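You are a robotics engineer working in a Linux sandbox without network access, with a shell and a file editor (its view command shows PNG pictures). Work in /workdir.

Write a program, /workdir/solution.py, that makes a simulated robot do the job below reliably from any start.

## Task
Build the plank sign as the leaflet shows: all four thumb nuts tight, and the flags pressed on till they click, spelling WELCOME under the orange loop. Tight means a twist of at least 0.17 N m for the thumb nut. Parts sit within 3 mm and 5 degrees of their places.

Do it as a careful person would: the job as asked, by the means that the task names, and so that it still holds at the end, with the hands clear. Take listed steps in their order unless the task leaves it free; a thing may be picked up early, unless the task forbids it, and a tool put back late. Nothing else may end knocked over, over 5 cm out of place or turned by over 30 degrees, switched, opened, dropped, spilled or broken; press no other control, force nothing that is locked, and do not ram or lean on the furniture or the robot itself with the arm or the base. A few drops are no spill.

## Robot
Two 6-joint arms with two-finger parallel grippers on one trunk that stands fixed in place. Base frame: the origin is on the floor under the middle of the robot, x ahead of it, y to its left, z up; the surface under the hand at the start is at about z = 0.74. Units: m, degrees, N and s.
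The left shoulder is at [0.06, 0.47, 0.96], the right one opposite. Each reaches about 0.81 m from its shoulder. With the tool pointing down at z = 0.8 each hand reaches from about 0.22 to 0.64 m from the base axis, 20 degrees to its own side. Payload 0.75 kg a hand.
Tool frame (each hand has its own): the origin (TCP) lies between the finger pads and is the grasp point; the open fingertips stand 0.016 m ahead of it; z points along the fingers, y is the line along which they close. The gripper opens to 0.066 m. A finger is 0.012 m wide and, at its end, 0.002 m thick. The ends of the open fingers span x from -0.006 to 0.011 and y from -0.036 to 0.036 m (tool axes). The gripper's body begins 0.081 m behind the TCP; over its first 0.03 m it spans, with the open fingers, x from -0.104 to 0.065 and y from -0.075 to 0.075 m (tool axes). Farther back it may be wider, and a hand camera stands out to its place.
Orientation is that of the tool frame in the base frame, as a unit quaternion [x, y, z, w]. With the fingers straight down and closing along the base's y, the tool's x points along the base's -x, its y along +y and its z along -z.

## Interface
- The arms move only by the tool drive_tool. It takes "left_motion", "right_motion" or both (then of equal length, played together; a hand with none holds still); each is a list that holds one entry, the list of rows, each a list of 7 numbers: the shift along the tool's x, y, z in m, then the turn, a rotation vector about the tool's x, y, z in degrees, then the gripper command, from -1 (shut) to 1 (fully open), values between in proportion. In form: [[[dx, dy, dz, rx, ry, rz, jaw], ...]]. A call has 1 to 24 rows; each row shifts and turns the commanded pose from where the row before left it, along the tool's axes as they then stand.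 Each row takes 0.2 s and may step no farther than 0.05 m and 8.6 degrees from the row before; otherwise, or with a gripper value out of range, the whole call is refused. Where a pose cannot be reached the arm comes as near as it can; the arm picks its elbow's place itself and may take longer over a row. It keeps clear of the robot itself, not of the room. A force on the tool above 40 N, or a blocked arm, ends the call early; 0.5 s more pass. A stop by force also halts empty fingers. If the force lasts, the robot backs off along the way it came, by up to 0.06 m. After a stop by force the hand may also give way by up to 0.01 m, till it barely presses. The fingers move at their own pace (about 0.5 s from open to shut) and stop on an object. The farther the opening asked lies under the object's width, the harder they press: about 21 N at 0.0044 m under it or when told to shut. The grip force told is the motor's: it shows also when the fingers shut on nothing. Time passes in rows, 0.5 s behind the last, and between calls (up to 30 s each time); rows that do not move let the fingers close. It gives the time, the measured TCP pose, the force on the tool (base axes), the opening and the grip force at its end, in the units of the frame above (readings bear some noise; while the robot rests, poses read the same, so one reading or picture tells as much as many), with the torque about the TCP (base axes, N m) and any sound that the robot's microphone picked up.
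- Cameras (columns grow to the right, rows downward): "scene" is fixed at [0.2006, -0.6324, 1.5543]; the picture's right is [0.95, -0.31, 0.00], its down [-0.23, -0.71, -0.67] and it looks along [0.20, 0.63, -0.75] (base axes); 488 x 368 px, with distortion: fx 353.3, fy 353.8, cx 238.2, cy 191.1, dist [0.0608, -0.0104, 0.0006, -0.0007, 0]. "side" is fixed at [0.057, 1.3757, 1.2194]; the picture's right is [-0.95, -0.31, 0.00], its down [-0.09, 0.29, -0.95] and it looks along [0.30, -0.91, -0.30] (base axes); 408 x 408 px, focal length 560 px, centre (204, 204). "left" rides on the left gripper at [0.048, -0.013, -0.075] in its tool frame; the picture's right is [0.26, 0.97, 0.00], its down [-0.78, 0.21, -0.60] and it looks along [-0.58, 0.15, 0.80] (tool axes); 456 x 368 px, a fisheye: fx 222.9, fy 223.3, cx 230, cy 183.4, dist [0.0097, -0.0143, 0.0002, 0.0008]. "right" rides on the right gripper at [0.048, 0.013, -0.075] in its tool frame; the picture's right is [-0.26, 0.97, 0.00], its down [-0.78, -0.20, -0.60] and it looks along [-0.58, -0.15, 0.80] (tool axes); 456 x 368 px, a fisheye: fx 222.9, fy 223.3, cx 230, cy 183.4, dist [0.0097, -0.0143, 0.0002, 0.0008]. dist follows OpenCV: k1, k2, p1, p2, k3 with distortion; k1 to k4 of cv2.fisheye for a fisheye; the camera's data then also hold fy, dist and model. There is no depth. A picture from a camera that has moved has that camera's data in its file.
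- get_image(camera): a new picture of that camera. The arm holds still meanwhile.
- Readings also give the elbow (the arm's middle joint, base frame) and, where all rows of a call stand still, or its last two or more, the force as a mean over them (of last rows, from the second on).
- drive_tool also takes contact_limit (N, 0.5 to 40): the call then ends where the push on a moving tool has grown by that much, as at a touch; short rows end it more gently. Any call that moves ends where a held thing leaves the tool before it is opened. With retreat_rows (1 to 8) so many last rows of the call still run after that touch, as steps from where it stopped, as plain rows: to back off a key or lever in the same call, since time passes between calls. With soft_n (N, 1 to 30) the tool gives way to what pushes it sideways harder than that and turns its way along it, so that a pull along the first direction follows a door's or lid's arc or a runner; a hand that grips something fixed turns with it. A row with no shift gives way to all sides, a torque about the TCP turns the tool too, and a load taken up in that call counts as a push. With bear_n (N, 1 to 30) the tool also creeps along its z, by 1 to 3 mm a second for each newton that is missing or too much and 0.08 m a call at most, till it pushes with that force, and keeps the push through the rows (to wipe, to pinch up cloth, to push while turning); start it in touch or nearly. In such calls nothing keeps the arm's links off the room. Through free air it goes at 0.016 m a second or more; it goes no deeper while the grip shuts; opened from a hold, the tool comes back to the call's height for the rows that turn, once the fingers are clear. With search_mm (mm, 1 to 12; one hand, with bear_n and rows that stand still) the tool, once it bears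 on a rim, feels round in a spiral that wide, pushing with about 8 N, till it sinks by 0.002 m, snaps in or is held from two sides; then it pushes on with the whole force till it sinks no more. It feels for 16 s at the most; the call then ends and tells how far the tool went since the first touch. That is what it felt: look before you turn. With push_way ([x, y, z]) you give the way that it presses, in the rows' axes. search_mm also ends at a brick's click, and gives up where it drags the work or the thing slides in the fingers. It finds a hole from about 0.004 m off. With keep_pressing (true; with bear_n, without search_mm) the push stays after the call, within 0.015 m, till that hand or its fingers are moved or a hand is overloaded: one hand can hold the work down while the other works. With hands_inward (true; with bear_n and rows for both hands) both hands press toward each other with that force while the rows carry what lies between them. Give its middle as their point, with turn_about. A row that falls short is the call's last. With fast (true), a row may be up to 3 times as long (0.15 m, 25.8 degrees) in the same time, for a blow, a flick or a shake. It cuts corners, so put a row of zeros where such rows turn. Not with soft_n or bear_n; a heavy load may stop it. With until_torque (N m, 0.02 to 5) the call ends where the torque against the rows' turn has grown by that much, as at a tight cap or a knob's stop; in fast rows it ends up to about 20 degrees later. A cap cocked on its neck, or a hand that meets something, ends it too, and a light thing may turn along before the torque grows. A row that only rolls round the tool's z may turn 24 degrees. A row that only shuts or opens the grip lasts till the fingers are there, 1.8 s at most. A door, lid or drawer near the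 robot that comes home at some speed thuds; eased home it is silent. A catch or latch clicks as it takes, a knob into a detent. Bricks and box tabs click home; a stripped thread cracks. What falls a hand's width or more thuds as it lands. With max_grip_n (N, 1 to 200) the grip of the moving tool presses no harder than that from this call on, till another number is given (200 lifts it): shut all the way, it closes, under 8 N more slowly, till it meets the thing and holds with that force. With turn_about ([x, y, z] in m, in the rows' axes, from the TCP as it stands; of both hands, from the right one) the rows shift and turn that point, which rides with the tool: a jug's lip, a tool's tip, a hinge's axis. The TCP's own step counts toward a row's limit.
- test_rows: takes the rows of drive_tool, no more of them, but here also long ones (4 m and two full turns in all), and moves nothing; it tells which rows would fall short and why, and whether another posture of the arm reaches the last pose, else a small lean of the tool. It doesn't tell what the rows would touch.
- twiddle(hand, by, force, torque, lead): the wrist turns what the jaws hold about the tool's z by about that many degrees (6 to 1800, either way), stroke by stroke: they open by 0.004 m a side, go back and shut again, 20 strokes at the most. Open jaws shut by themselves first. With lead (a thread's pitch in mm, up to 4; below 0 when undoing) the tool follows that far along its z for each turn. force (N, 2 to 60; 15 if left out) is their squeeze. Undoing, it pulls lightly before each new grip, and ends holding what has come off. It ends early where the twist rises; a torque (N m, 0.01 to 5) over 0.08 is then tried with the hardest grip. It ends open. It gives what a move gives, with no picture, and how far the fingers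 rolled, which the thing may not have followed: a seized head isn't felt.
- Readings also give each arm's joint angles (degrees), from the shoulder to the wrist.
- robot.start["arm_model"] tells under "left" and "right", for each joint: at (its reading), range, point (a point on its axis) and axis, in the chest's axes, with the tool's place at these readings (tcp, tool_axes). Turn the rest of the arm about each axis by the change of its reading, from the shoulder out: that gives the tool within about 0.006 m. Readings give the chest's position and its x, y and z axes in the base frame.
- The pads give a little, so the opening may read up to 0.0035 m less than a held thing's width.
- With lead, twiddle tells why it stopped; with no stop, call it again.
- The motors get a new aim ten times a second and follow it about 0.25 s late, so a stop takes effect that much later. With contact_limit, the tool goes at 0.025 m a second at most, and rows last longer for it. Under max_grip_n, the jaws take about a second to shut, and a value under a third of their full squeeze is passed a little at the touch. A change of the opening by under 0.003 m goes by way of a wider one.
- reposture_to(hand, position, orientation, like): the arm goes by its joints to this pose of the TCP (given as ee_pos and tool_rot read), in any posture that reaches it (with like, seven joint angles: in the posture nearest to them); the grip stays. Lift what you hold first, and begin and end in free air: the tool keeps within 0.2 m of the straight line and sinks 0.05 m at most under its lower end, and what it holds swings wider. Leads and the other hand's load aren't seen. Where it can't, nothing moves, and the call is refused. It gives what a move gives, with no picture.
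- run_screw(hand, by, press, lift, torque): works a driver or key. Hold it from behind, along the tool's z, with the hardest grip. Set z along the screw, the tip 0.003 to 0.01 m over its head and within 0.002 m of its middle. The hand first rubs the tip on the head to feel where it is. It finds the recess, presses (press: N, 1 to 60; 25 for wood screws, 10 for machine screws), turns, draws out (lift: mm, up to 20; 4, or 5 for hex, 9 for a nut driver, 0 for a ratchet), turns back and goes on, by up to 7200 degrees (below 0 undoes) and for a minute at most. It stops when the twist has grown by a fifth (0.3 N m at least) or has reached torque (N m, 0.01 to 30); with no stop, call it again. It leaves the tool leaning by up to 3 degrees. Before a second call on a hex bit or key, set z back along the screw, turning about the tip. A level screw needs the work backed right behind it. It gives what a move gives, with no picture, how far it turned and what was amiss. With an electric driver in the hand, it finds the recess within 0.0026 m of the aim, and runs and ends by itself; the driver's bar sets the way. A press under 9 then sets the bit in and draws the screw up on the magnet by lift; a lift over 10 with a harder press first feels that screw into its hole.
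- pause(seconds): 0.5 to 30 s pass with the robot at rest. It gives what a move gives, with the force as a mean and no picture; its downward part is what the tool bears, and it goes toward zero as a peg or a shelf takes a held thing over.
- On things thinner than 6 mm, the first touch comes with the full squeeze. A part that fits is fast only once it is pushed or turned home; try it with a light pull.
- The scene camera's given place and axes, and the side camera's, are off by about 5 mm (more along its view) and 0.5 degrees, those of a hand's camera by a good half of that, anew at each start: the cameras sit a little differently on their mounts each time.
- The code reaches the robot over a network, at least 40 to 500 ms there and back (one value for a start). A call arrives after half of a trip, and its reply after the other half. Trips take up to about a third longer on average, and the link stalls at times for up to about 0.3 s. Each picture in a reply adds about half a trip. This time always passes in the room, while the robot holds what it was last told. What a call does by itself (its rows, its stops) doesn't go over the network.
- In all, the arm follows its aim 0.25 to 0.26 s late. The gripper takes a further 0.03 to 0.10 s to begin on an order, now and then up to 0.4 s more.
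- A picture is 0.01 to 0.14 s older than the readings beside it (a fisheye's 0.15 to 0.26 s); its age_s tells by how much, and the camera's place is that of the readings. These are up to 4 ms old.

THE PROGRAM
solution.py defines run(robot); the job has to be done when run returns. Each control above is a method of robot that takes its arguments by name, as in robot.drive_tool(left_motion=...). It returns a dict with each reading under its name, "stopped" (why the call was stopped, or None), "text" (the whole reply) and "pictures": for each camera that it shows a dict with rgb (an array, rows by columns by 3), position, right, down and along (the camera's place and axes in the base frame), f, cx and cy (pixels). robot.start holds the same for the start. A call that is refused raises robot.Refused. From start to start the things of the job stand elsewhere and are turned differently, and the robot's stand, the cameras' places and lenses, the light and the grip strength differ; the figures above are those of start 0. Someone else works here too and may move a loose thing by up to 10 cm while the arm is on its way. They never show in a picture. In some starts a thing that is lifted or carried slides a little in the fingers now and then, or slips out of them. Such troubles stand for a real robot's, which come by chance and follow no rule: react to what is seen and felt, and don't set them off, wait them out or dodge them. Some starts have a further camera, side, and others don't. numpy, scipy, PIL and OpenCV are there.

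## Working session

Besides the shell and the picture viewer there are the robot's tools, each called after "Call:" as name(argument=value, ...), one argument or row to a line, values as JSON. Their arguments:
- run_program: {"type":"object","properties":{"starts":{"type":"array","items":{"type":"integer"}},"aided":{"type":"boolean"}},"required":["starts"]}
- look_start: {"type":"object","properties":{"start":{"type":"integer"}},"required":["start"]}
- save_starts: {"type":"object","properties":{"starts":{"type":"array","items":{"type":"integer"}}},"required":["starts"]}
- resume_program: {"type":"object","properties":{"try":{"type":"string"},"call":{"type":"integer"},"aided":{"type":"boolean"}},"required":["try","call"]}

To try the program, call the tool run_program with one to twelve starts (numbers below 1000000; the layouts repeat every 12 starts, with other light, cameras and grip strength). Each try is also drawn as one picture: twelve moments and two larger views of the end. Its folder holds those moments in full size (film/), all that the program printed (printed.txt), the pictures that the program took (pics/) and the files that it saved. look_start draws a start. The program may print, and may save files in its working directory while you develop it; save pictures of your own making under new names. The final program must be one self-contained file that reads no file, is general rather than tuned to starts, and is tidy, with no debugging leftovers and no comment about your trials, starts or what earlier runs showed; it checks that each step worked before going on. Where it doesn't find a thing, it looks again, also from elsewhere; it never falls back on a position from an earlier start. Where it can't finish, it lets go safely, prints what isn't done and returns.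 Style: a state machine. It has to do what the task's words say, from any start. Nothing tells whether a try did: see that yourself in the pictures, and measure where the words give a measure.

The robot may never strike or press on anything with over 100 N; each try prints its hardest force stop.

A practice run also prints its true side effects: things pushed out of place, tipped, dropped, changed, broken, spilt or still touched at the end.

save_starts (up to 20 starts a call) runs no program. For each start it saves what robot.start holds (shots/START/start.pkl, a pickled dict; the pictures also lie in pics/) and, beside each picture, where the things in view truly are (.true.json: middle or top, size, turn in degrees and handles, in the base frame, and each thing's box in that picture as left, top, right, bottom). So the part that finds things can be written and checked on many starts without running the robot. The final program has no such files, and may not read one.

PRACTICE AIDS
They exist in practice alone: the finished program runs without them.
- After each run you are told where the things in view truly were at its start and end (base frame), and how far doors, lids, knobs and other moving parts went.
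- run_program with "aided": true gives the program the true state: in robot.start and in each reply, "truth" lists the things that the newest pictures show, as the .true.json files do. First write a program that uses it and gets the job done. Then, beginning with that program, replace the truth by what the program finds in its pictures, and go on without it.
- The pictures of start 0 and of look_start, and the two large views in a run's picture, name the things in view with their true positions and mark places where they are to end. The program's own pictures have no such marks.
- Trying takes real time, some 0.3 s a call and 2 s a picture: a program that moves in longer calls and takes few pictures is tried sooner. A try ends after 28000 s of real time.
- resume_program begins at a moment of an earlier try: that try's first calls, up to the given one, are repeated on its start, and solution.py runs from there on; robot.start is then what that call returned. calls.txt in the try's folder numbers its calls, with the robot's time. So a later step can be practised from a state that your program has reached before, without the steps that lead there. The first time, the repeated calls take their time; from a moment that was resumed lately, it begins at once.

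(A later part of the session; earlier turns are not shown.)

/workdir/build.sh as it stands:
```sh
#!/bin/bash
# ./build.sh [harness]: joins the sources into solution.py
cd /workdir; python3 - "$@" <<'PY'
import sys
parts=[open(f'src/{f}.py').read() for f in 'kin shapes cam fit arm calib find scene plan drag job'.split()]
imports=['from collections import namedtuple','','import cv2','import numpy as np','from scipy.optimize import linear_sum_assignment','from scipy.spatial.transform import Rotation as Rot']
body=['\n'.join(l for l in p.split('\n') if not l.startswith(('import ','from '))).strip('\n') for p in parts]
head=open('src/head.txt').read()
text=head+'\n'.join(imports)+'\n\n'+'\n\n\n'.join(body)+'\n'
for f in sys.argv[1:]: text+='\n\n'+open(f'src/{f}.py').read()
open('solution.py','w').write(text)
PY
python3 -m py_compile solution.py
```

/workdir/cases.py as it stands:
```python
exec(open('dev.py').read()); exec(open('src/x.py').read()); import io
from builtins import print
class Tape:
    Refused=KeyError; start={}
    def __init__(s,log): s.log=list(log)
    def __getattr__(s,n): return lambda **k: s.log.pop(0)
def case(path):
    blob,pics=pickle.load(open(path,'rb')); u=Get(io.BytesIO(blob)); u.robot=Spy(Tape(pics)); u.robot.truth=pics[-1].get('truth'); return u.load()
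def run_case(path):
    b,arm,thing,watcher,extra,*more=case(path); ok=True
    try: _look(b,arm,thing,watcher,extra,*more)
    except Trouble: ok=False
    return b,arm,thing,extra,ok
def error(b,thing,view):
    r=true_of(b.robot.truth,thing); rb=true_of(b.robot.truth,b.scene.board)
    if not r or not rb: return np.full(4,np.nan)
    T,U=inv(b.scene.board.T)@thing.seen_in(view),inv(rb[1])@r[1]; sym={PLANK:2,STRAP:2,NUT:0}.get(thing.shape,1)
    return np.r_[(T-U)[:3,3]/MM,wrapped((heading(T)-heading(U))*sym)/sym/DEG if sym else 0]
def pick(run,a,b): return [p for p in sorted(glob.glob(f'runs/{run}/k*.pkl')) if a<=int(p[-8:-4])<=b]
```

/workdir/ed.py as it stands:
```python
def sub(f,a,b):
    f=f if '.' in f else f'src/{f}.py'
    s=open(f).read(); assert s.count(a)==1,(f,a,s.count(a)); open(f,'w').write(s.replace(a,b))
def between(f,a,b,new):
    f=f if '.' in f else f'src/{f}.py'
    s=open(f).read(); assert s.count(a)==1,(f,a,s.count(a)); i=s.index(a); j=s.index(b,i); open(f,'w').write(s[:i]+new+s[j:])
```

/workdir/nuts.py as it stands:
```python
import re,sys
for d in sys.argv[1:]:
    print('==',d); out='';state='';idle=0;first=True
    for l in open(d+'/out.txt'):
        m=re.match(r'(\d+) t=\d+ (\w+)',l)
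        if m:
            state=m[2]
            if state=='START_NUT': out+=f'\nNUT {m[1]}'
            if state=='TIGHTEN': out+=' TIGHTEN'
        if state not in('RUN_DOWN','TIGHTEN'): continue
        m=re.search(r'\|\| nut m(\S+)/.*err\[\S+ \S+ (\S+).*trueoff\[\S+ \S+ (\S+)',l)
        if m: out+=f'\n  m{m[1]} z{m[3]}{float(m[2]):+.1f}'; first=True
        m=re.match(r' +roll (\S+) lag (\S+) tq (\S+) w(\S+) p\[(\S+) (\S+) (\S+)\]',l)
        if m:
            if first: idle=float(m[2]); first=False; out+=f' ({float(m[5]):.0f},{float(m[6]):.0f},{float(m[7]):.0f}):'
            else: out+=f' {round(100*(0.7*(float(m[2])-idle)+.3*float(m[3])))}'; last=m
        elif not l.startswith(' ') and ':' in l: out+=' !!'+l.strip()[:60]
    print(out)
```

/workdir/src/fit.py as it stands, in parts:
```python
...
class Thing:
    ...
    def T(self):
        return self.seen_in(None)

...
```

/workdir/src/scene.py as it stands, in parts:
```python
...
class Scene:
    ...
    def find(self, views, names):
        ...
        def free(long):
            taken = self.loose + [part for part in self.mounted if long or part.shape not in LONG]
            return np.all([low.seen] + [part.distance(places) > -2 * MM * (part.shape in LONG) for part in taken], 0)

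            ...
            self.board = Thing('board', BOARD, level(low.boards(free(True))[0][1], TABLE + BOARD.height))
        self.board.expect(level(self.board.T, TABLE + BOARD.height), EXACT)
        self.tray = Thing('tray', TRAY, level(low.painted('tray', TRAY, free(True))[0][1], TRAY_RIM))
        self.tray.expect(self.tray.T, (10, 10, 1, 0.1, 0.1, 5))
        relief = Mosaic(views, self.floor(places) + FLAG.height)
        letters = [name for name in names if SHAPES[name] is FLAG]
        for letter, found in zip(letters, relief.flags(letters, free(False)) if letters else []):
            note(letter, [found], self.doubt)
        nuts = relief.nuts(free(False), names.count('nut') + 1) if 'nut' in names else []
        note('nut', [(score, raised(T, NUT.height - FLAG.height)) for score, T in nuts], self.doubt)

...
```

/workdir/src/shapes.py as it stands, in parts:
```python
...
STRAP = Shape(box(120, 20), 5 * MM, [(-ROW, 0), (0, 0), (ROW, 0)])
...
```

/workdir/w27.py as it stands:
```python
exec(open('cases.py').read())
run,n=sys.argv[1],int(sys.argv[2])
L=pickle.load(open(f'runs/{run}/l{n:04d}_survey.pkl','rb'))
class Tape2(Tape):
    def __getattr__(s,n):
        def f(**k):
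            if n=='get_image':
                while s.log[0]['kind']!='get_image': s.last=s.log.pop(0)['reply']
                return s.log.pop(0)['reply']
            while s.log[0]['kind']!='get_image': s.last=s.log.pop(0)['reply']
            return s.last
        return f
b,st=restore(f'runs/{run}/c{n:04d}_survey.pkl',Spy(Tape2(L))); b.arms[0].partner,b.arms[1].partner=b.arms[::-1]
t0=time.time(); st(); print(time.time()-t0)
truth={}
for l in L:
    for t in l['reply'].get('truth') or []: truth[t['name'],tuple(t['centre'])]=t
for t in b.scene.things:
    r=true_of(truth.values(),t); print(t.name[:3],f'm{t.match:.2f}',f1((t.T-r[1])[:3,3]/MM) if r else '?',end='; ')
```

```bash
cd /workdir && cat > e1.py <<'E'
from ed import *
sub('scene','''        nuts = relief.nuts(free(False), names.count('nut') + 1) if 'nut' in names else []
''','''        no_hole = [np.linalg.norm(places - part.T[:2, 3], axis=2) > 0.01 for part in self.mounted if part.shape is STRAP]
        nuts = relief.nuts(np.all([free(False)] + no_hole, 0), names.count('nut') + 1) if 'nut' in names else []
''')
E
python3 e1.py; ./build.sh x; python3 w27.py 033_start36 1072 2>&1 | tail -5; python3 mock.py 0 2>&1 | tail -3
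```

```text
    t0=time.time(); st(); print(time.time()-t0)
                    ~~^^
  File "src/job.py", line 235, in survey
    raise Trouble('not all parts are to be seen')
Trouble: not all parts are to be seen
0 34s 26 W>l16:6 nu>r8:4 pulll0(room 19 ->385,174,-64) pulll12(room 18 ->323,142,-89) pu=l0:0 bl>l0:5 bl=l0:0 gr=l0:0 st=l0:1 st=l0:1 nu>r8:5 nu=l0:0 nu>r8:5 nu=l0:0 nu=r0:0 nu=r0:1 W=l16:4 E>r16:6 E=l0:0 L>r16:6 L=l0:0 C>r16:6 C=l0:1 O>r16:6 O=l0:0 M=r8:3 E>l43:10 E=l0:0
```

```bash
cd /workdir && ls runs/033_start36/c03[5-9]* runs/033_start36/c04* | head; echo '{"setbacks":3,"wall":1500,"left":9,"resume":"/workdir/runs/033_start35/c0475_start_nut.pkl"}' > v/conf.json; ls runs/033_start35/c0475*
```

```text
runs/033_start36/c0351_choose.pkl
runs/033_start36/c0351_fetch.pkl
runs/033_start36/c0359_relay.pkl
runs/033_start36/c0363_choose.pkl
runs/033_start36/c0363_fetch.pkl
runs/033_start36/c0374_present.pkl
runs/033_start36/c0386_thread.pkl
runs/033_start36/c0417_run_down.pkl
runs/033_start36/c0417_start_nut.pkl
runs/033_start35/c0475_run_down.pkl
runs/033_start35/c0475_start_nut.pkl
```

Call:
resume_program(
  try="033_start35",
  call=475,
  aided=true,
)

```text
start 35: the program ran to its end; ended at 1411 s after 350 calls; force stops 0; side effects: none; picture: runs/034_start35/film.png
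truly, at the start (base frame, m): sign backing board middle [0.489, 0.045, 0.758], turned 1.0 degrees; purple plank middle [0.449, 0.268, 0.76], turned 9.0 degrees; black plank middle [0.447, 0.337, 0.764], turned 9.0 degrees; green plank middle [0.459, 0.201, 0.76], turned 9.0 degrees; end strap middle [0.355, 0.385, 0.758], turned -81.0 degrees; end strap middle [0.513, 0.409, 0.758], turned -81.0 degrees; thumb nut middle [0.267, -0.393, 0.746], turned 24.0 degrees; thumb nut middle [0.257, -0.228, 0.746], turned 110.0 degrees; thumb nut middle [0.57, -0.211, 0.75], turned 57.0 degrees; thumb nut middle [0.612, -0.157, 0.746], turned 137.0 degrees; orange letter flag middle [0.545, -0.469, 0.746], turned 45.0 degrees; cream letter flag middle [0.529, -0.317, 0.75], turned 56.0 degrees; purple letter flag middle [0.509, -0.125, 0.746], turned 24.0 degrees; green letter flag middle [0.338, -0.087, 0.746], turned -31.0 degrees; yellow letter flag middle [0.334, -0.451, 0.746], turned 66.0 degrees; pink letter flag middle [0.374, -0.324, 0.75], turned -176.0 degrees
truly, at the end (base frame, m): sign backing board middle [0.33, -0.022, 0.758], turned 92.0 degrees; purple plank middle [0.309, -0.023, 0.758], turned 92.0 degrees; black plank middle [0.349, -0.012, 0.762], turned 92.0 degrees; green plank middle [0.392, -0.019, 0.758], turned 92.0 degrees; end strap middle [0.344, 0.123, 0.764], turned -88.0 degrees; end strap middle [0.356, -0.163, 0.764], turned 93.0 degrees; thumb nut middle [0.267, -0.393, 0.746], turned 24.0 degrees; thumb nut middle [0.398, -0.162, 0.773], turned -15.0 degrees; thumb nut middle [0.314, -0.166, 0.773], turned -134.0 degrees; thumb nut middle [0.612, -0.157, 0.746], turned 137.0 degrees; orange letter flag middle [0.545, -0.469,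 0.746], turned 45.0 degrees; cream letter flag middle [0.53, -0.317, 0.75], turned 56.0 degrees; purple letter flag middle [0.506, -0.167, 0.746], turned 91.0 degrees; green letter flag middle [0.341, -0.267, 0.75], turned -44.0 degrees; yellow letter flag middle [0.334, -0.451, 0.746], turned 66.0 degrees; pink letter flag middle [0.374, -0.324, 0.75], turned -176.0 degrees
setbacks 0 todo 9
```

```bash
cd /workdir; python3 nuts.py runs/034_start35 | cut -c1-150; grep "  roll" runs/034_start35/out.txt | head -12 | cut -c1-110
```

```text
== runs/034_start35

NUT 475
  m1.00 z5.5+0.7 (380,-154,791): 10 12 16 10
  m0.89 z5.5-0.7 (378,-156,790): 5 9 13 11
  m1.00 z4.5-1.2 (383,-154,794): 10 12 5 7
  m1.00 z3.5-1.2 (383,-154,792): 6 12 17 8
  m1.00 z2.5-1.0 (383,-156,791): 6 6 11 8 10 6 4 8 6 11 12 15 0 6 7 14 11 7 2 12 7 6 9 8 11 9
  m1.00 z1.5-0.8 (384,-156,789): 13 12 9 10 8 8 12 11 13 10 6 13 11 14 4 14 14 1 7 12 11 8 9 9 6 10
  m0.95 z0.5-0.8 (384,-160,788): 8 9 8 10 13 13 6 12 9 13 8 7 12 11 7 11 14 15 4 12 23 TIGHTEN
  m0.95 z-0.5+1.3 (385,-157,789): 17 19 21 29 27 32 34 31 32 22 43
NUT 688
  m1.00 z5.5+0.9 (302,-162,789): -3 8 2 10
  m1.00 z4.5+1.8 (305,-162,792): 11 16 6 12
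  m0.95 z4.5+1.0 (307,-163,791): 8 0 4 8
  m1.00 z3.5+1.0 (305,-165,789): 5 4 6 2
  m0.95 z2.5+1.4 (308,-162,790): 10 8 9 14
  m1.00 z1.5+1.4 (304,-167,786): 6 5 11 5 9 8 6 8 7 11 13 18 11 13 11 13 9 9 10 12 9 6 14 9 12 6
  m1.00 z0.5+1.7 (307,-166,786): 6 10 12 15 8 10 8 6 6 12 8 15 11 11 14 12 12 16 6 14 19 28 TIGHTEN
  m0.90 z-0.5+1.7 (306,-163,787): 19 27 33 37 36 34 30 48
      roll -163 lag -0.06 tq -0.09 w37.2 p[380.2 -153.6 790.7] F[-3.8 -2.8 -0.7]
      roll -82 lag 0.04 tq 0.09 w23.5 p[381.8 -153.1 789.9] F[-1.1 -0.3 0.6]
      roll -0 lag 0.08 tq 0.08 w22.7 p[383.9 -154.4 789.9] F[-4.9 -5.4 0.5]
      roll 81 lag 0.14 tq 0.06 w22.7 p[382.3 -155.0 789.7] F[-1.7 -1.2 0.1]
      roll 163 lag 0.08 tq -0.01 w22.5 p[379.8 -155.0 789.7] F[2.9 1.0 0.4]
      roll -163 lag -0.06 tq -0.03 w37.6 p[378.2 -155.7 790.5] F[1.3 0.8 -0.7]
      roll -82 lag 0.01 tq 0.01 w22.1 p[381.5 -154.9 791.1] F[-6.3 -7.7 0.8]
      roll -0 lag 0.08 tq -0.03 w22.1 p[384.1 -155.2 791.0] F[-2.2 -1.7 -1.0]
      roll 81 lag 0.08 tq 0.1 w22.1 p[382.5 -156.8 791.0] F[-1.7 -0.9 -1.1]
      roll 163 lag 0.10 tq 0.0 w22.1 p[380.5 -157.0 790.9] F[-5.7 -6.1 -0.6]
      roll -163 lag -0.04 tq -0.01 w37.2 p[382.7 -153.9 794.0] F[-1.3 -1.4 1.6]
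      roll -82 lag 0.10 tq -0.01 w22.3 p[381.9 -155.1 789.4] F[-6.7 -7.3 -0.9]
```

```bash
cd /workdir && echo '{"setbacks":7,"wall":4500}' > v/conf.json && ./build.sh x
```

```text
(no output)
```

Call:
run_program(
  starts=[44,45,46,47,48,49,50,51,52,53,54,55],
  aided=true,
)

```text
start 44: the program ran to its end; ended at 3791 s after 2015 calls; force stops 0; side effects: none; picture: runs/035_start44/film.png
truly, at the start (base frame, m): sign backing board middle [0.484, 0.006, 0.758], turned -170.0 degrees; purple plank middle [0.429, 0.3, 0.76], turned -1.0 degrees; black plank middle [0.439, 0.368, 0.764], turned -1.0 degrees; green plank middle [0.427, 0.232, 0.76], turned -1.0 degrees; end strap middle [0.356, 0.432, 0.758], turned -91.0 degrees; end strap middle [0.516, 0.428, 0.758], turned -91.0 degrees; thumb nut middle [0.508, -0.256, 0.75], turned 45.0 degrees; thumb nut middle [0.544, -0.393, 0.75], turned 179.0 degrees; thumb nut middle [0.324, -0.232, 0.75], turned 150.0 degrees; thumb nut middle [0.477, -0.159, 0.746], turned 128.0 degrees; orange letter flag middle [0.356, -0.51, 0.746], turned -76.0 degrees; cream letter flag middle [0.441, -0.444, 0.746], turned 134.0 degrees; purple letter flag middle [0.699, -0.272, 0.746], turned -173.0 degrees; green letter flag middle [0.286, -0.469, 0.746], turned -146.0 degrees; yellow letter flag middle [0.279, -0.13, 0.746], turned -159.0 degrees; pink letter flag middle [0.383, -0.262, 0.75], turned 142.0 degrees
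truly, at the end (base frame, m): sign backing board middle [0.346, 0.043, 0.758], turned -89.0 degrees; purple plank middle [0.368, 0.043, 0.758], turned 91.0 degrees; black plank middle [0.327, 0.035, 0.762], turned -89.0 degrees; green plank middle [0.285, 0.042, 0.758], turned 91.0 degrees; end strap middle [0.328, -0.101, 0.764], turned 91.0 degrees; end strap middle [0.323, 0.185, 0.764], turned -89.0 degrees; thumb nut middle [0.366, 0.186, 0.773], turned 71.0 degrees; thumb nut middle [0.371, -0.1, 0.773], turned 160.0 degrees; thumb nut middle [0.287, -0.101, 0.773], turned 47.0 degrees; thumb nut middle [0.282, 0.185, 0.773], turned -143.0 degrees; orange letter flag middle [0.322, 0.151, 0.768], turned -90.0 degrees; cream letter flag middle [0.326, -0.065, 0.768], turned -88.0 degrees; purple letter flag middle [0.323, 0.079, 0.768], turned -88.0 degrees; green letter flag middle [0.324, 0.043, 0.768], turned -88.0 degrees; yellow letter flag middle [0.325, 0.007, 0.768], turned -89.0 degrees; pink letter flag middle [0.325, -0.029, 0.768], turned -88.0 degrees
setbacks 1 todo 0

start 45: the program ran to its end; ended at 3582 s after 1586 calls; force stops 0; side effects: none; picture: runs/035_start45/film.png
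truly, at the start (base frame, m): sign backing board middle [0.481, 0.09, 0.758], turned -85.0 degrees; purple plank middle [0.439, 0.405, 0.76], turned -8.0 degrees; black plank middle [0.457, 0.471, 0.764], turned -8.0 degrees; green plank middle [0.429, 0.338, 0.76], turned -8.0 degrees; end strap middle [0.383, 0.545, 0.758], turned -98.0 degrees; end strap middle [0.542, 0.522, 0.758], turned -98.0 degrees; thumb nut middle [0.335, -0.019, 0.746], turned 32.0 degrees; thumb nut middle [0.279, -0.39, 0.746], turned -70.0 degrees; thumb nut middle [0.609, -0.054, 0.746], turned 170.0 degrees; thumb nut middle [0.405, -0.294, 0.75], turned 127.0 degrees; orange letter flag middle [0.572, -0.268, 0.75], turned -3.0 degrees; cream letter flag middle [0.443, -0.205, 0.75], turned 131.0 degrees; purple letter flag middle [0.613, 0.092, 0.746], turned 20.0 degrees; green letter flag middle [0.412, -0.368, 0.746], turned 8.0 degrees; yellow letter flag middle [0.538, -0.206, 0.75], turned -14.0 degrees; pink letter flag middle [0.269, -0.162, 0.746], turned 46.0 degrees
truly, at the end (base frame, m): sign backing board middle [0.368, 0.092, 0.758], turned -89.0 degrees; purple plank middle [0.39, 0.093, 0.758], turned 91.0 degrees; black plank middle [0.348, 0.083, 0.762], turned -89.0 degrees; green plank middle [0.307, 0.091, 0.758], turned 91.0 degrees; end strap middle [0.351, -0.051, 0.764], turned -88.0 degrees; end strap middle [0.344, 0.235, 0.764], turned -89.0 degrees; thumb nut middle [0.303, 0.234, 0.773], turned 81.0 degrees; thumb nut middle [0.309, -0.052, 0.773], turned 170.0 degrees; thumb nut middle [0.393, -0.05, 0.773], turned -1.0 degrees; thumb nut middle [0.387, 0.236, 0.773], turned 140.0 degrees; orange letter flag middle [0.342, 0.2, 0.768],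 turned -90.0 degrees; cream letter flag middle [0.347, -0.016, 0.768], turned -88.0 degrees; purple letter flag middle [0.344, 0.128, 0.768], turned -89.0 degrees; green letter flag middle [0.345, 0.092, 0.768], turned -88.0 degrees; yellow letter flag middle [0.346, 0.056, 0.768], turned -88.0 degrees; pink letter flag middle [0.346, 0.02, 0.768], turned -88.0 degrees
setbacks 1 todo 0

start 46: the program ran to its end; ended at 3490 s after 1700 calls; force stops 0; side effects: none; picture: runs/035_start46/film.png
truly, at the start (base frame, m): sign backing board middle [0.481, 0.034, 0.758], turned -87.0 degrees; purple plank middle [0.47, 0.326, 0.76], turned 4.0 degrees; black plank middle [0.473, 0.395, 0.764], turned 4.0 degrees; green plank middle [0.475, 0.259, 0.76], turned 4.0 degrees; end strap middle [0.385, 0.45, 0.758], turned -86.0 degrees; end strap middle [0.545, 0.463, 0.758], turned -86.0 degrees; thumb nut middle [0.285, 0.081, 0.746], turned 135.0 degrees; thumb nut middle [0.275, -0.153, 0.746], turned -79.0 degrees; thumb nut middle [0.393, -0.322, 0.75], turned -35.0 degrees; thumb nut middle [0.452, -0.32, 0.75], turned -29.0 degrees; orange letter flag middle [0.624, -0.155, 0.746], turned 23.0 degrees; cream letter flag middle [0.645, -0.256, 0.746], turned -25.0 degrees; purple letter flag middle [0.63, -0.087, 0.746], turned 141.0 degrees; green letter flag middle [0.298, -0.475, 0.746], turned 8.0 degrees; yellow letter flag middle [0.346, 0.009, 0.746], turned -12.0 degrees; pink letter flag middle [0.339, -0.167, 0.746], turned -90.0 degrees
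truly, at the end (base frame, m): sign backing board middle [0.359, 0.01, 0.758], turned -99.0 degrees; purple plank middle [0.381, 0.006, 0.758], turned 81.0 degrees; black plank middle [0.338, 0.004, 0.762], turned -99.0 degrees; green plank middle [0.299, 0.02, 0.758], turned 81.0 degrees; end strap middle [0.319, -0.129, 0.764], turned 82.0 degrees; end strap middle [0.361, 0.155, 0.764], turned -99.0 degrees; thumb nut middle [0.319, 0.161, 0.773], turned -173.0 degrees; thumb nut middle [0.402, 0.148, 0.773], turned -69.0 degrees; thumb nut middle [0.276, -0.122, 0.773], turned 172.0 degrees; thumb nut middle [0.359, -0.134, 0.773], turned -105.0 degrees; orange letter flag middle [0.353, 0.12, 0.768], turned -99.0 degrees; cream letter flag middle [0.32, -0.094, 0.768], turned -99.0 degrees; purple letter flag middle [0.342, 0.048, 0.768], turned -99.0 degrees; green letter flag middle [0.336, 0.013, 0.768], turned -99.0 degrees; yellow letter flag middle [0.331, -0.023, 0.768], turned -98.0 degrees; pink letter flag middle [0.325, -0.058, 0.768], turned -98.0 degrees
setbacks 2 todo 0

start 47: the program ran to its end; ended at 988 s after 437 calls; force stops 0; side effects: none; picture: runs/035_start47/film.png
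truly, at the start (base frame, m): sign backing board middle [0.489, 0.045, 0.758], turned 1.0 degrees; purple plank middle [0.449, 0.268, 0.76], turned 9.0 degrees; black plank middle [0.447, 0.337, 0.764], turned 9.0 degrees; green plank middle [0.459, 0.201, 0.76], turned 9.0 degrees; end strap middle [0.355, 0.385, 0.758], turned -81.0 degrees; end strap middle [0.513, 0.409, 0.758], turned -81.0 degrees; thumb nut middle [0.267, -0.393, 0.746], turned 24.0 degrees; thumb nut middle [0.257, -0.228, 0.746], turned 110.0 degrees; thumb nut middle [0.57, -0.211, 0.75], turned 57.0 degrees; thumb nut middle [0.612, -0.157, 0.746], turned 137.0 degrees; orange letter flag middle [0.545, -0.469, 0.746], turned 45.0 degrees; cream letter flag middle [0.529, -0.317, 0.75], turned 56.0 degrees; purple letter flag middle [0.509, -0.125, 0.746], turned 24.0 degrees; green letter flag middle [0.338, -0.087, 0.746], turned -31.0 degrees; yellow letter flag middle [0.334, -0.451, 0.746], turned 66.0 degrees; pink letter flag middle [0.374, -0.324, 0.75], turned -176.0 degrees
truly, at the end (base frame, m): sign backing board middle [0.474, 0.014, 0.758], turned 38.0 degrees; purple plank middle [0.449, 0.268, 0.76], turned 9.0 degrees; black plank middle [0.447, 0.337, 0.764], turned 9.0 degrees; green plank middle [0.459, 0.201, 0.76], turned 9.0 degrees; end strap middle [0.355, 0.385, 0.758], turned -81.0 degrees; end strap middle [0.513, 0.409, 0.758], turned -81.0 degrees; thumb nut middle [0.267, -0.393, 0.746], turned 24.0 degrees; thumb nut middle [0.257, -0.228, 0.746], turned 110.0 degrees; thumb nut middle [0.57, -0.211, 0.75], turned 57.0 degrees; thumb nut middle [0.612, -0.157, 0.746], turned 137.0 degrees; orange letter flag middle [0.545, -0.469, 0.746], turned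 45.0 degrees; cream letter flag middle [0.529, -0.317, 0.75], turned 56.0 degrees; purple letter flag middle [0.509, -0.125, 0.746], turned 24.0 degrees; green letter flag middle [0.341, -0.266, 0.75], turned -44.0 degrees; yellow letter flag middle [0.334, -0.451, 0.746], turned 66.0 degrees; pink letter flag middle [0.374, -0.324, 0.75], turned -176.0 degrees
setbacks 8 todo 16

start 48: the program ran to its end; ended at 3281 s after 1644 calls; force stops 0; side effects: none; picture: runs/035_start48/film.png
truly, at the start (base frame, m): sign backing board middle [0.471, 0.174, 0.758], turned -89.0 degrees; purple plank middle [0.447, 0.467, 0.76], turned 0.0 degrees; black plank middle [0.455, 0.535, 0.764], turned 0.0 degrees; green plank middle [0.447, 0.399, 0.76], turned 0.0 degrees; end strap middle [0.372, 0.597, 0.758], turned -90.0 degrees; end strap middle [0.532, 0.597, 0.758], turned -90.0 degrees; thumb nut middle [0.384, -0.134, 0.75], turned -50.0 degrees; thumb nut middle [0.418, -0.025, 0.746], turned -91.0 degrees; thumb nut middle [0.402, -0.219, 0.75], turned -142.0 degrees; thumb nut middle [0.318, -0.167, 0.75], turned -176.0 degrees; orange letter flag middle [0.339, 0.089, 0.746], turned 107.0 degrees; cream letter flag middle [0.626, 0.09, 0.746], turned -93.0 degrees; purple letter flag middle [0.423, -0.368, 0.746], turned -102.0 degrees; green letter flag middle [0.537, -0.315, 0.746], turned 79.0 degrees; yellow letter flag middle [0.288, -0.353, 0.746], turned -90.0 degrees; pink letter flag middle [0.487, -0.101, 0.75], turned 134.0 degrees
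truly, at the end (base frame, m): sign backing board middle [0.362, 0.146, 0.758], turned -87.0 degrees; purple plank middle [0.384, 0.147, 0.758], turned 93.0 degrees; black plank middle [0.343, 0.137, 0.762], turned -87.0 degrees; green plank middle [0.301, 0.143, 0.758], turned 93.0 degrees; end strap middle [0.349, 0.002, 0.764], turned 93.0 degrees; end strap middle [0.334, 0.288, 0.764], turned -87.0 degrees; thumb nut middle [0.292, 0.285, 0.773], turned 47.0 degrees; thumb nut middle [0.376, 0.29, 0.773], turned -19.0 degrees; thumb nut middle [0.308, 0.0, 0.773], turned 39.0 degrees; thumb nut middle [0.392, 0.005, 0.773], turned 101.0 degrees; orange letter flag middle [0.333, 0.253, 0.768], turned -88.0 degrees; cream letter flag middle [0.345, 0.037, 0.768], turned -87.0 degrees; purple letter flag middle [0.337, 0.181, 0.768], turned -87.0 degrees; green letter flag middle [0.339, 0.145, 0.768], turned -87.0 degrees; yellow letter flag middle [0.341, 0.109, 0.768], turned -86.0 degrees; pink letter flag middle [0.343, 0.073, 0.768], turned -86.0 degrees
setbacks 2 todo 0

start 49: the program ran to its end; ended at 3713 s after 1999 calls; force stops 0; side effects: none; picture: runs/035_start49/film.png
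truly, at the start (base frame, m): sign backing board middle [0.481, 0.013, 0.758], turned -89.0 degrees; purple plank middle [0.454, 0.286, 0.76], turned 0.0 degrees; black plank middle [0.463, 0.354, 0.764], turned 0.0 degrees; green plank middle [0.454, 0.218, 0.76], turned 0.0 degrees; end strap middle [0.38, 0.417, 0.758], turned -90.0 degrees; end strap middle [0.54, 0.416, 0.758], turned -90.0 degrees; thumb nut middle [0.645, -0.102, 0.746], turned -152.0 degrees; thumb nut middle [0.296, 0.044, 0.746], turned 8.0 degrees; thumb nut middle [0.349, -0.314, 0.75], turned -152.0 degrees; thumb nut middle [0.413, -0.313, 0.75], turned -58.0 degrees; orange letter flag middle [0.555, -0.402, 0.75], turned -13.0 degrees; cream letter flag middle [0.486, -0.41, 0.75], turned -64.0 degrees; purple letter flag middle [0.503, -0.326, 0.75], turned -139.0 degrees; green letter flag middle [0.327, -0.238, 0.75], turned 144.0 degrees; yellow letter flag middle [0.613, -0.159, 0.746], turned -121.0 degrees; pink letter flag middle [0.309, -0.048, 0.746], turned 111.0 degrees
truly, at the end (base frame, m): sign backing board middle [0.337, -0.008, 0.758], turned -89.0 degrees; purple plank middle [0.358, -0.007, 0.758], turned 91.0 degrees; black plank middle [0.317, -0.016, 0.762], turned -89.0 degrees; green plank middle [0.275, -0.008, 0.758], turned 91.0 degrees; end strap middle [0.318, -0.152, 0.764], turned 91.0 degrees; end strap middle [0.315, 0.135, 0.764], turned -89.0 degrees; thumb nut middle [0.36, -0.151, 0.773], turned 48.0 degrees; thumb nut middle [0.272, 0.134, 0.773], turned 92.0 degrees; thumb nut middle [0.356, 0.135, 0.773], turned -148.0 degrees; thumb nut middle [0.276, -0.152, 0.773], turned 80.0 degrees; orange letter flag middle [0.313, 0.101,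 0.768], turned -90.0 degrees; cream letter flag middle [0.313, 0.065, 0.768], turned -89.0 degrees; purple letter flag middle [0.314, 0.029, 0.768], turned -89.0 degrees; green letter flag middle [0.314, -0.007, 0.768], turned -89.0 degrees; yellow letter flag middle [0.315, -0.043, 0.768], turned -89.0 degrees; pink letter flag middle [0.315, -0.079, 0.768], turned -89.0 degrees
setbacks 1 todo 0

start 50: the program ran to its end; ended at 4183 s after 1924 calls; force stops 0; side effects: none; picture: runs/035_start50/film.png
truly, at the start (base frame, m): sign backing board middle [0.454, 0.047, 0.758], turned -8.0 degrees; purple plank middle [0.464, 0.273, 0.76], turned -1.0 degrees; black plank middle [0.461, 0.528, 0.748], turned 168.0 degrees; green plank middle [0.463, 0.205, 0.76], turned -1.0 degrees; end strap middle [0.392, 0.405, 0.758], turned -91.0 degrees; end strap middle [0.552, 0.401, 0.758], turned -91.0 degrees; thumb nut middle [0.609, -0.158, 0.746], turned -37.0 degrees; thumb nut middle [0.406, -0.362, 0.75], turned 155.0 degrees; thumb nut middle [0.258, -0.055, 0.746], turned 18.0 degrees; thumb nut middle [0.317, -0.239, 0.75], turned 63.0 degrees; orange letter flag middle [0.331, -0.358, 0.75], turned -138.0 degrees; cream letter flag middle [0.464, -0.226, 0.75], turned -48.0 degrees; purple letter flag middle [0.519, -0.31, 0.75], turned -128.0 degrees; green letter flag middle [0.549, -0.388, 0.75], turned 50.0 degrees; yellow letter flag middle [0.28, -0.134, 0.746], turned -169.0 degrees; pink letter flag middle [0.396, -0.463, 0.746], turned -93.0 degrees
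truly, at the end (base frame, m): sign backing board middle [0.293, -0.007, 0.758], turned 90.0 degrees; purple plank middle [0.272, -0.008, 0.758], turned 90.0 degrees; black plank middle [0.312, 0.002, 0.762], turned 90.0 degrees; green plank middle [0.355, -0.007, 0.758], turned 90.0 degrees; end strap middle [0.312, 0.136, 0.764], turned -90.0 degrees; end strap middle [0.313, -0.15, 0.764], turned 90.0 degrees; thumb nut middle [0.27, 0.136, 0.773], turned 26.0 degrees; thumb nut middle [0.271, -0.15, 0.773], turned 90.0 degrees; thumb nut middle [0.355, -0.15, 0.773], turned -86.0 degrees; thumb nut middle [0.354, 0.136, 0.773], turned -180.0 degrees; orange letter flag middle [0.316, -0.115, 0.768], turned 90.0 degrees; cream letter flag middle [0.315, 0.101, 0.768], turned 90.0 degrees; purple letter flag middle [0.316, -0.043, 0.768], turned 90.0 degrees; green letter flag middle [0.315, -0.007, 0.768], turned 90.0 degrees; yellow letter flag middle [0.315, 0.029, 0.768], turned 90.0 degrees; pink letter flag middle [0.315, 0.065, 0.768], turned 90.0 degrees
setbacks 5 todo 0

start 51: the program ran to its end; ended at 3077 s after 1539 calls; force stops 0; side effects: none; picture: runs/035_start51/film.png
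truly, at the start (base frame, m): sign backing board middle [0.495, 0.099, 0.758], turned -93.0 degrees; purple plank middle [0.437, 0.389, 0.76], turned -2.0 degrees; black plank middle [0.455, 0.589, 0.748], turned 0.0 degrees; green plank middle [0.434, 0.321, 0.76], turned -2.0 degrees; end strap middle [0.368, 0.522, 0.758], turned -92.0 degrees; end strap middle [0.528, 0.515, 0.758], turned -92.0 degrees; thumb nut middle [0.539, -0.344, 0.746], turned 10.0 degrees; thumb nut middle [0.37, -0.033, 0.746], turned -125.0 degrees; thumb nut middle [0.493, -0.25, 0.75], turned -90.0 degrees; thumb nut middle [0.355, 0.124, 0.746], turned -136.0 degrees; orange letter flag middle [0.264, -0.167, 0.746], turned 161.0 degrees; cream letter flag middle [0.312, -0.428, 0.746], turned -24.0 degrees; purple letter flag middle [0.635, -0.261, 0.746], turned 85.0 degrees; green letter flag middle [0.416, -0.402, 0.746], turned -129.0 degrees; yellow letter flag middle [0.377, -0.298, 0.75], turned 30.0 degrees; pink letter flag middle [0.339, 0.039, 0.746], turned 122.0 degrees
truly, at the end (base frame, m): sign backing board middle [0.374, 0.102, 0.758], turned -92.0 degrees; purple plank middle [0.395, 0.101, 0.758], turned 88.0 degrees; black plank middle [0.352, 0.094, 0.762], turned -92.0 degrees; green plank middle [0.312, 0.105, 0.758], turned 88.0 degrees; end strap middle [0.347, -0.041, 0.764], turned 88.0 degrees; end strap middle [0.358, 0.246, 0.764], turned -92.0 degrees; thumb nut middle [0.39, -0.042, 0.773], turned 163.0 degrees; thumb nut middle [0.317, 0.247, 0.773], turned -55.0 degrees; thumb nut middle [0.401, 0.244, 0.773], turned 21.0 degrees; thumb nut middle [0.306, -0.039, 0.773], turned -61.0 degrees; orange letter flag middle [0.354, 0.21,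 0.768], turned -93.0 degrees; cream letter flag middle [0.353, 0.174, 0.768], turned -93.0 degrees; purple letter flag middle [0.351, 0.138, 0.768], turned -93.0 degrees; green letter flag middle [0.35, 0.102, 0.768], turned -92.0 degrees; yellow letter flag middle [0.348, 0.066, 0.768], turned -92.0 degrees; pink letter flag middle [0.347, 0.031, 0.768], turned -93.0 degrees
setbacks 1 todo 0

start 52: the program ran to its end; ended at 2778 s after 1467 calls; force stops 0; side effects: none; picture: runs/035_start52/film.png
truly, at the start (base frame, m): sign backing board middle [0.545, 0.061, 0.758], turned -101.0 degrees; purple plank middle [0.497, 0.353, 0.76], turned 2.0 degrees; black plank middle [0.499, 0.566, 0.751], turned -166.0 degrees; green plank middle [0.499, 0.285, 0.76], turned 2.0 degrees; end strap middle [0.419, 0.481, 0.758], turned -88.0 degrees; end strap middle [0.579, 0.485, 0.758], turned -88.0 degrees; thumb nut middle [0.352, -0.419, 0.746], turned 176.0 degrees; thumb nut middle [0.635, -0.209, 0.75], turned -5.0 degrees; thumb nut middle [0.326, -0.361, 0.746], turned 51.0 degrees; thumb nut middle [0.368, -0.003, 0.746], turned 154.0 degrees; orange letter flag middle [0.58, -0.26, 0.75], turned -98.0 degrees; cream letter flag middle [0.467, -0.233, 0.75], turned -151.0 degrees; purple letter flag middle [0.617, -0.329, 0.75], turned 151.0 degrees; green letter flag middle [0.324, -0.093, 0.746], turned 130.0 degrees; yellow letter flag middle [0.378, -0.251, 0.75], turned 126.0 degrees; pink letter flag middle [0.49, -0.338, 0.75], turned -52.0 degrees
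truly, at the end (base frame, m): sign backing board middle [0.385, 0.051, 0.758], turned -90.0 degrees; purple plank middle [0.406, 0.051, 0.758], turned 90.0 degrees; black plank middle [0.365, 0.042, 0.762], turned -90.0 degrees; green plank middle [0.324, 0.052, 0.758], turned 90.0 degrees; end strap middle [0.365, -0.092, 0.764], turned 90.0 degrees; end strap middle [0.365, 0.194, 0.764], turned -90.0 degrees; thumb nut middle [0.323, 0.194, 0.773], turned -23.0 degrees; thumb nut middle [0.406, -0.092, 0.773], turned -75.0 degrees; thumb nut middle [0.322, -0.092, 0.773], turned -89.0 degrees; thumb nut middle [0.407, 0.194, 0.773], turned -151.0 degrees; orange letter flag middle [0.363, 0.158, 0.768], turned -91.0 degrees; cream letter flag middle [0.362, 0.122, 0.768], turned -90.0 degrees; purple letter flag middle [0.362, 0.086, 0.768], turned -90.0 degrees; green letter flag middle [0.362, 0.05, 0.768], turned -90.0 degrees; yellow letter flag middle [0.362, 0.014, 0.768], turned -90.0 degrees; pink letter flag middle [0.362, -0.022, 0.768], turned -90.0 degrees
setbacks 0 todo 0

start 53: the program ran to its end; ended at 4087 s after 2410 calls; force stops 1, the hardest at 40 N; side effects: none; picture: runs/035_start53/film.png
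truly, at the start (base frame, m): sign backing board middle [0.481, 0.051, 0.758], turned 43.0 degrees; purple plank middle [0.473, 0.361, 0.76], turned 5.0 degrees; black plank middle [0.475, 0.43, 0.764], turned 5.0 degrees; green plank middle [0.479, 0.293, 0.76], turned 5.0 degrees; end strap middle [0.386, 0.483, 0.758], turned -85.0 degrees; end strap middle [0.545, 0.499, 0.758], turned -85.0 degrees; thumb nut middle [0.375, -0.347, 0.75], turned -66.0 degrees; thumb nut middle [0.556, -0.319, 0.75], turned -139.0 degrees; thumb nut middle [0.317, -0.22, 0.75], turned -58.0 degrees; thumb nut middle [0.397, -0.184, 0.75], turned 9.0 degrees; orange letter flag middle [0.446, -0.464, 0.746], turned -48.0 degrees; cream letter flag middle [0.45, -0.341, 0.75], turned -168.0 degrees; purple letter flag middle [0.468, -0.185, 0.75], turned 10.0 degrees; green letter flag middle [0.264, -0.157, 0.746], turned -154.0 degrees; yellow letter flag middle [0.483, -0.277, 0.75], turned -93.0 degrees; pink letter flag middle [0.304, -0.395, 0.746], turned -104.0 degrees
truly, at the end (base frame, m): sign backing board middle [0.357, 0.066, 0.758], turned 90.0 degrees; purple plank middle [0.337, 0.066, 0.758], turned 90.0 degrees; black plank middle [0.377, 0.076, 0.762], turned 90.0 degrees; green plank middle [0.419, 0.067, 0.758], turned 90.0 degrees; end strap middle [0.376, 0.21, 0.764], turned -89.0 degrees; end strap middle [0.378, -0.076, 0.764], turned 90.0 degrees; thumb nut middle [0.335, 0.209, 0.773], turned 125.0 degrees; thumb nut middle [0.337, -0.077, 0.773], turned 96.0 degrees; thumb nut middle [0.419, 0.21, 0.773], turned 34.0 degrees; thumb nut middle [0.421, -0.076, 0.773], turned -114.0 degrees; orange letter flag middle [0.446, -0.464, 0.746],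 turned -48.0 degrees; cream letter flag middle [0.45, -0.341, 0.75], turned -168.0 degrees; purple letter flag middle [0.467, -0.185, 0.75], turned 10.0 degrees; green letter flag middle [0.264, -0.157, 0.746], turned -154.0 degrees; yellow letter flag middle [0.483, -0.277, 0.75], turned -93.0 degrees; pink letter flag middle [0.304, -0.395, 0.746], turned -104.0 degrees
setbacks 8 todo 8

start 54: the program ran to its end; ended at 3801 s after 2084 calls; force stops 0; side effects: we low is still touched; we nut is still touched; picture: runs/035_start54/film.png
truly, at the start (base frame, m): sign backing board middle [0.498, 0.109, 0.758], turned -91.0 degrees; purple plank middle [0.449, 0.406, 0.76], turned -5.0 degrees; black plank middle [0.463, 0.473, 0.764], turned -5.0 degrees; green plank middle [0.443, 0.338, 0.76], turned -5.0 degrees; end strap middle [0.384, 0.542, 0.758], turned -95.0 degrees; end strap middle [0.544, 0.529, 0.758], turned -95.0 degrees; thumb nut middle [0.386, -0.062, 0.746], turned 180.0 degrees; thumb nut middle [0.267, -0.364, 0.746], turned -16.0 degrees; thumb nut middle [0.348, 0.097, 0.746], turned 151.0 degrees; thumb nut middle [0.308, -0.053, 0.746], turned -70.0 degrees; orange letter flag middle [0.456, -0.26, 0.75], turned -63.0 degrees; cream letter flag middle [0.353, -0.153, 0.75], turned -86.0 degrees; purple letter flag middle [0.5, -0.189, 0.75], turned 145.0 degrees; green letter flag middle [0.387, -0.247, 0.75], turned 26.0 degrees; yellow letter flag middle [0.638, -0.089, 0.746], turned -44.0 degrees; pink letter flag middle [0.425, -0.398, 0.746], turned -29.0 degrees
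truly, at the end (base frame, m): sign backing board middle [0.4, 0.082, 0.758], turned -87.0 degrees; purple plank middle [0.422, 0.083, 0.758], turned 93.0 degrees; black plank middle [0.38, 0.072, 0.762], turned -87.0 degrees; green plank middle [0.338, 0.079, 0.758], turned 93.0 degrees; end strap middle [0.387, -0.061, 0.764], turned -87.0 degrees; end strap middle [0.372, 0.224, 0.764], turned -87.0 degrees; thumb nut middle [0.413, 0.226, 0.773], turned -127.0 degrees; thumb nut middle [0.267, -0.364, 0.746], turned -16.0 degrees; thumb nut middle [0.346, -0.064, 0.779], turned -9.0 degrees; thumb nut middle [0.329, 0.221, 0.773], turned 21.0 degrees; orange letter flag middle [0.456, -0.264, 0.75], turned -63.0 degrees; cream letter flag middle [0.352, -0.158, 0.75], turned -85.0 degrees; purple letter flag middle [0.499, -0.192, 0.75], turned 145.0 degrees; green letter flag middle [0.387, -0.251, 0.75], turned 26.0 degrees; yellow letter flag middle [0.638, -0.089, 0.746], turned -44.0 degrees; pink letter flag middle [0.425, -0.398, 0.746], turned -29.0 degrees
setbacks 8 todo 9

start 55: the program ran to its end; ended at 7263 s after 3778 calls; force stops 0; side effects: we flag is still touched; picture: runs/035_start55/film.png
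truly, at the start (base frame, m): sign backing board middle [0.495, 0.194, 0.758], turned -179.0 degrees; purple plank middle [0.43, 0.409, 0.76], turned 2.0 degrees; black plank middle [0.436, 0.478, 0.764], turned 2.0 degrees; green plank middle [0.432, 0.341, 0.76], turned 2.0 degrees; end strap middle [0.351, 0.537, 0.758], turned -88.0 degrees; end strap middle [0.511, 0.542, 0.758], turned -88.0 degrees; thumb nut middle [0.634, -0.086, 0.746], turned 24.0 degrees; thumb nut middle [0.382, -0.057, 0.746], turned -37.0 degrees; thumb nut middle [0.603, -0.038, 0.746], turned 153.0 degrees; thumb nut middle [0.412, -0.348, 0.746], turned 179.0 degrees; orange letter flag middle [0.483, 0.063, 0.746], turned 158.0 degrees; cream letter flag middle [0.285, -0.009, 0.746], turned 164.0 degrees; purple letter flag middle [0.457, -0.035, 0.746], turned -74.0 degrees; green letter flag middle [0.364, 0.064, 0.746], turned 172.0 degrees; yellow letter flag middle [0.27, -0.351, 0.746], turned -24.0 degrees; pink letter flag middle [0.378, -0.418, 0.746], turned -129.0 degrees
truly, at the end (base frame, m): sign backing board middle [0.495, 0.194, 0.758], turned -179.0 degrees; purple plank middle [0.43, 0.409, 0.76], turned 2.0 degrees; black plank middle [0.436, 0.478, 0.764], turned 2.0 degrees; green plank middle [0.432, 0.341, 0.76], turned 2.0 degrees; end strap middle [0.351, 0.537, 0.758], turned -88.0 degrees; end strap middle [0.511, 0.542, 0.758], turned -88.0 degrees; thumb nut middle [0.634, -0.086, 0.746], turned 24.0 degrees; thumb nut middle [0.382, -0.057, 0.746], turned -37.0 degrees; thumb nut middle [0.603, -0.038, 0.746], turned 153.0 degrees; thumb nut middle [0.412, -0.348, 0.746], turned 179.0 degrees; orange letter flag middle [0.576, 0.057, 0.747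], turned 135.0 degrees; cream letter flag middle [0.285, -0.009, 0.746], turned 164.0 degrees; purple letter flag middle [0.509, -0.038, 0.746], turned -77.0 degrees; green letter flag middle [0.367, -0.15, 0.75], turned -44.0 degrees; yellow letter flag middle [0.27, -0.351, 0.746], turned -24.0 degrees; pink letter flag middle [0.378, -0.418, 0.746], turned -129.0 degrees
setbacks 1 todo 16
```

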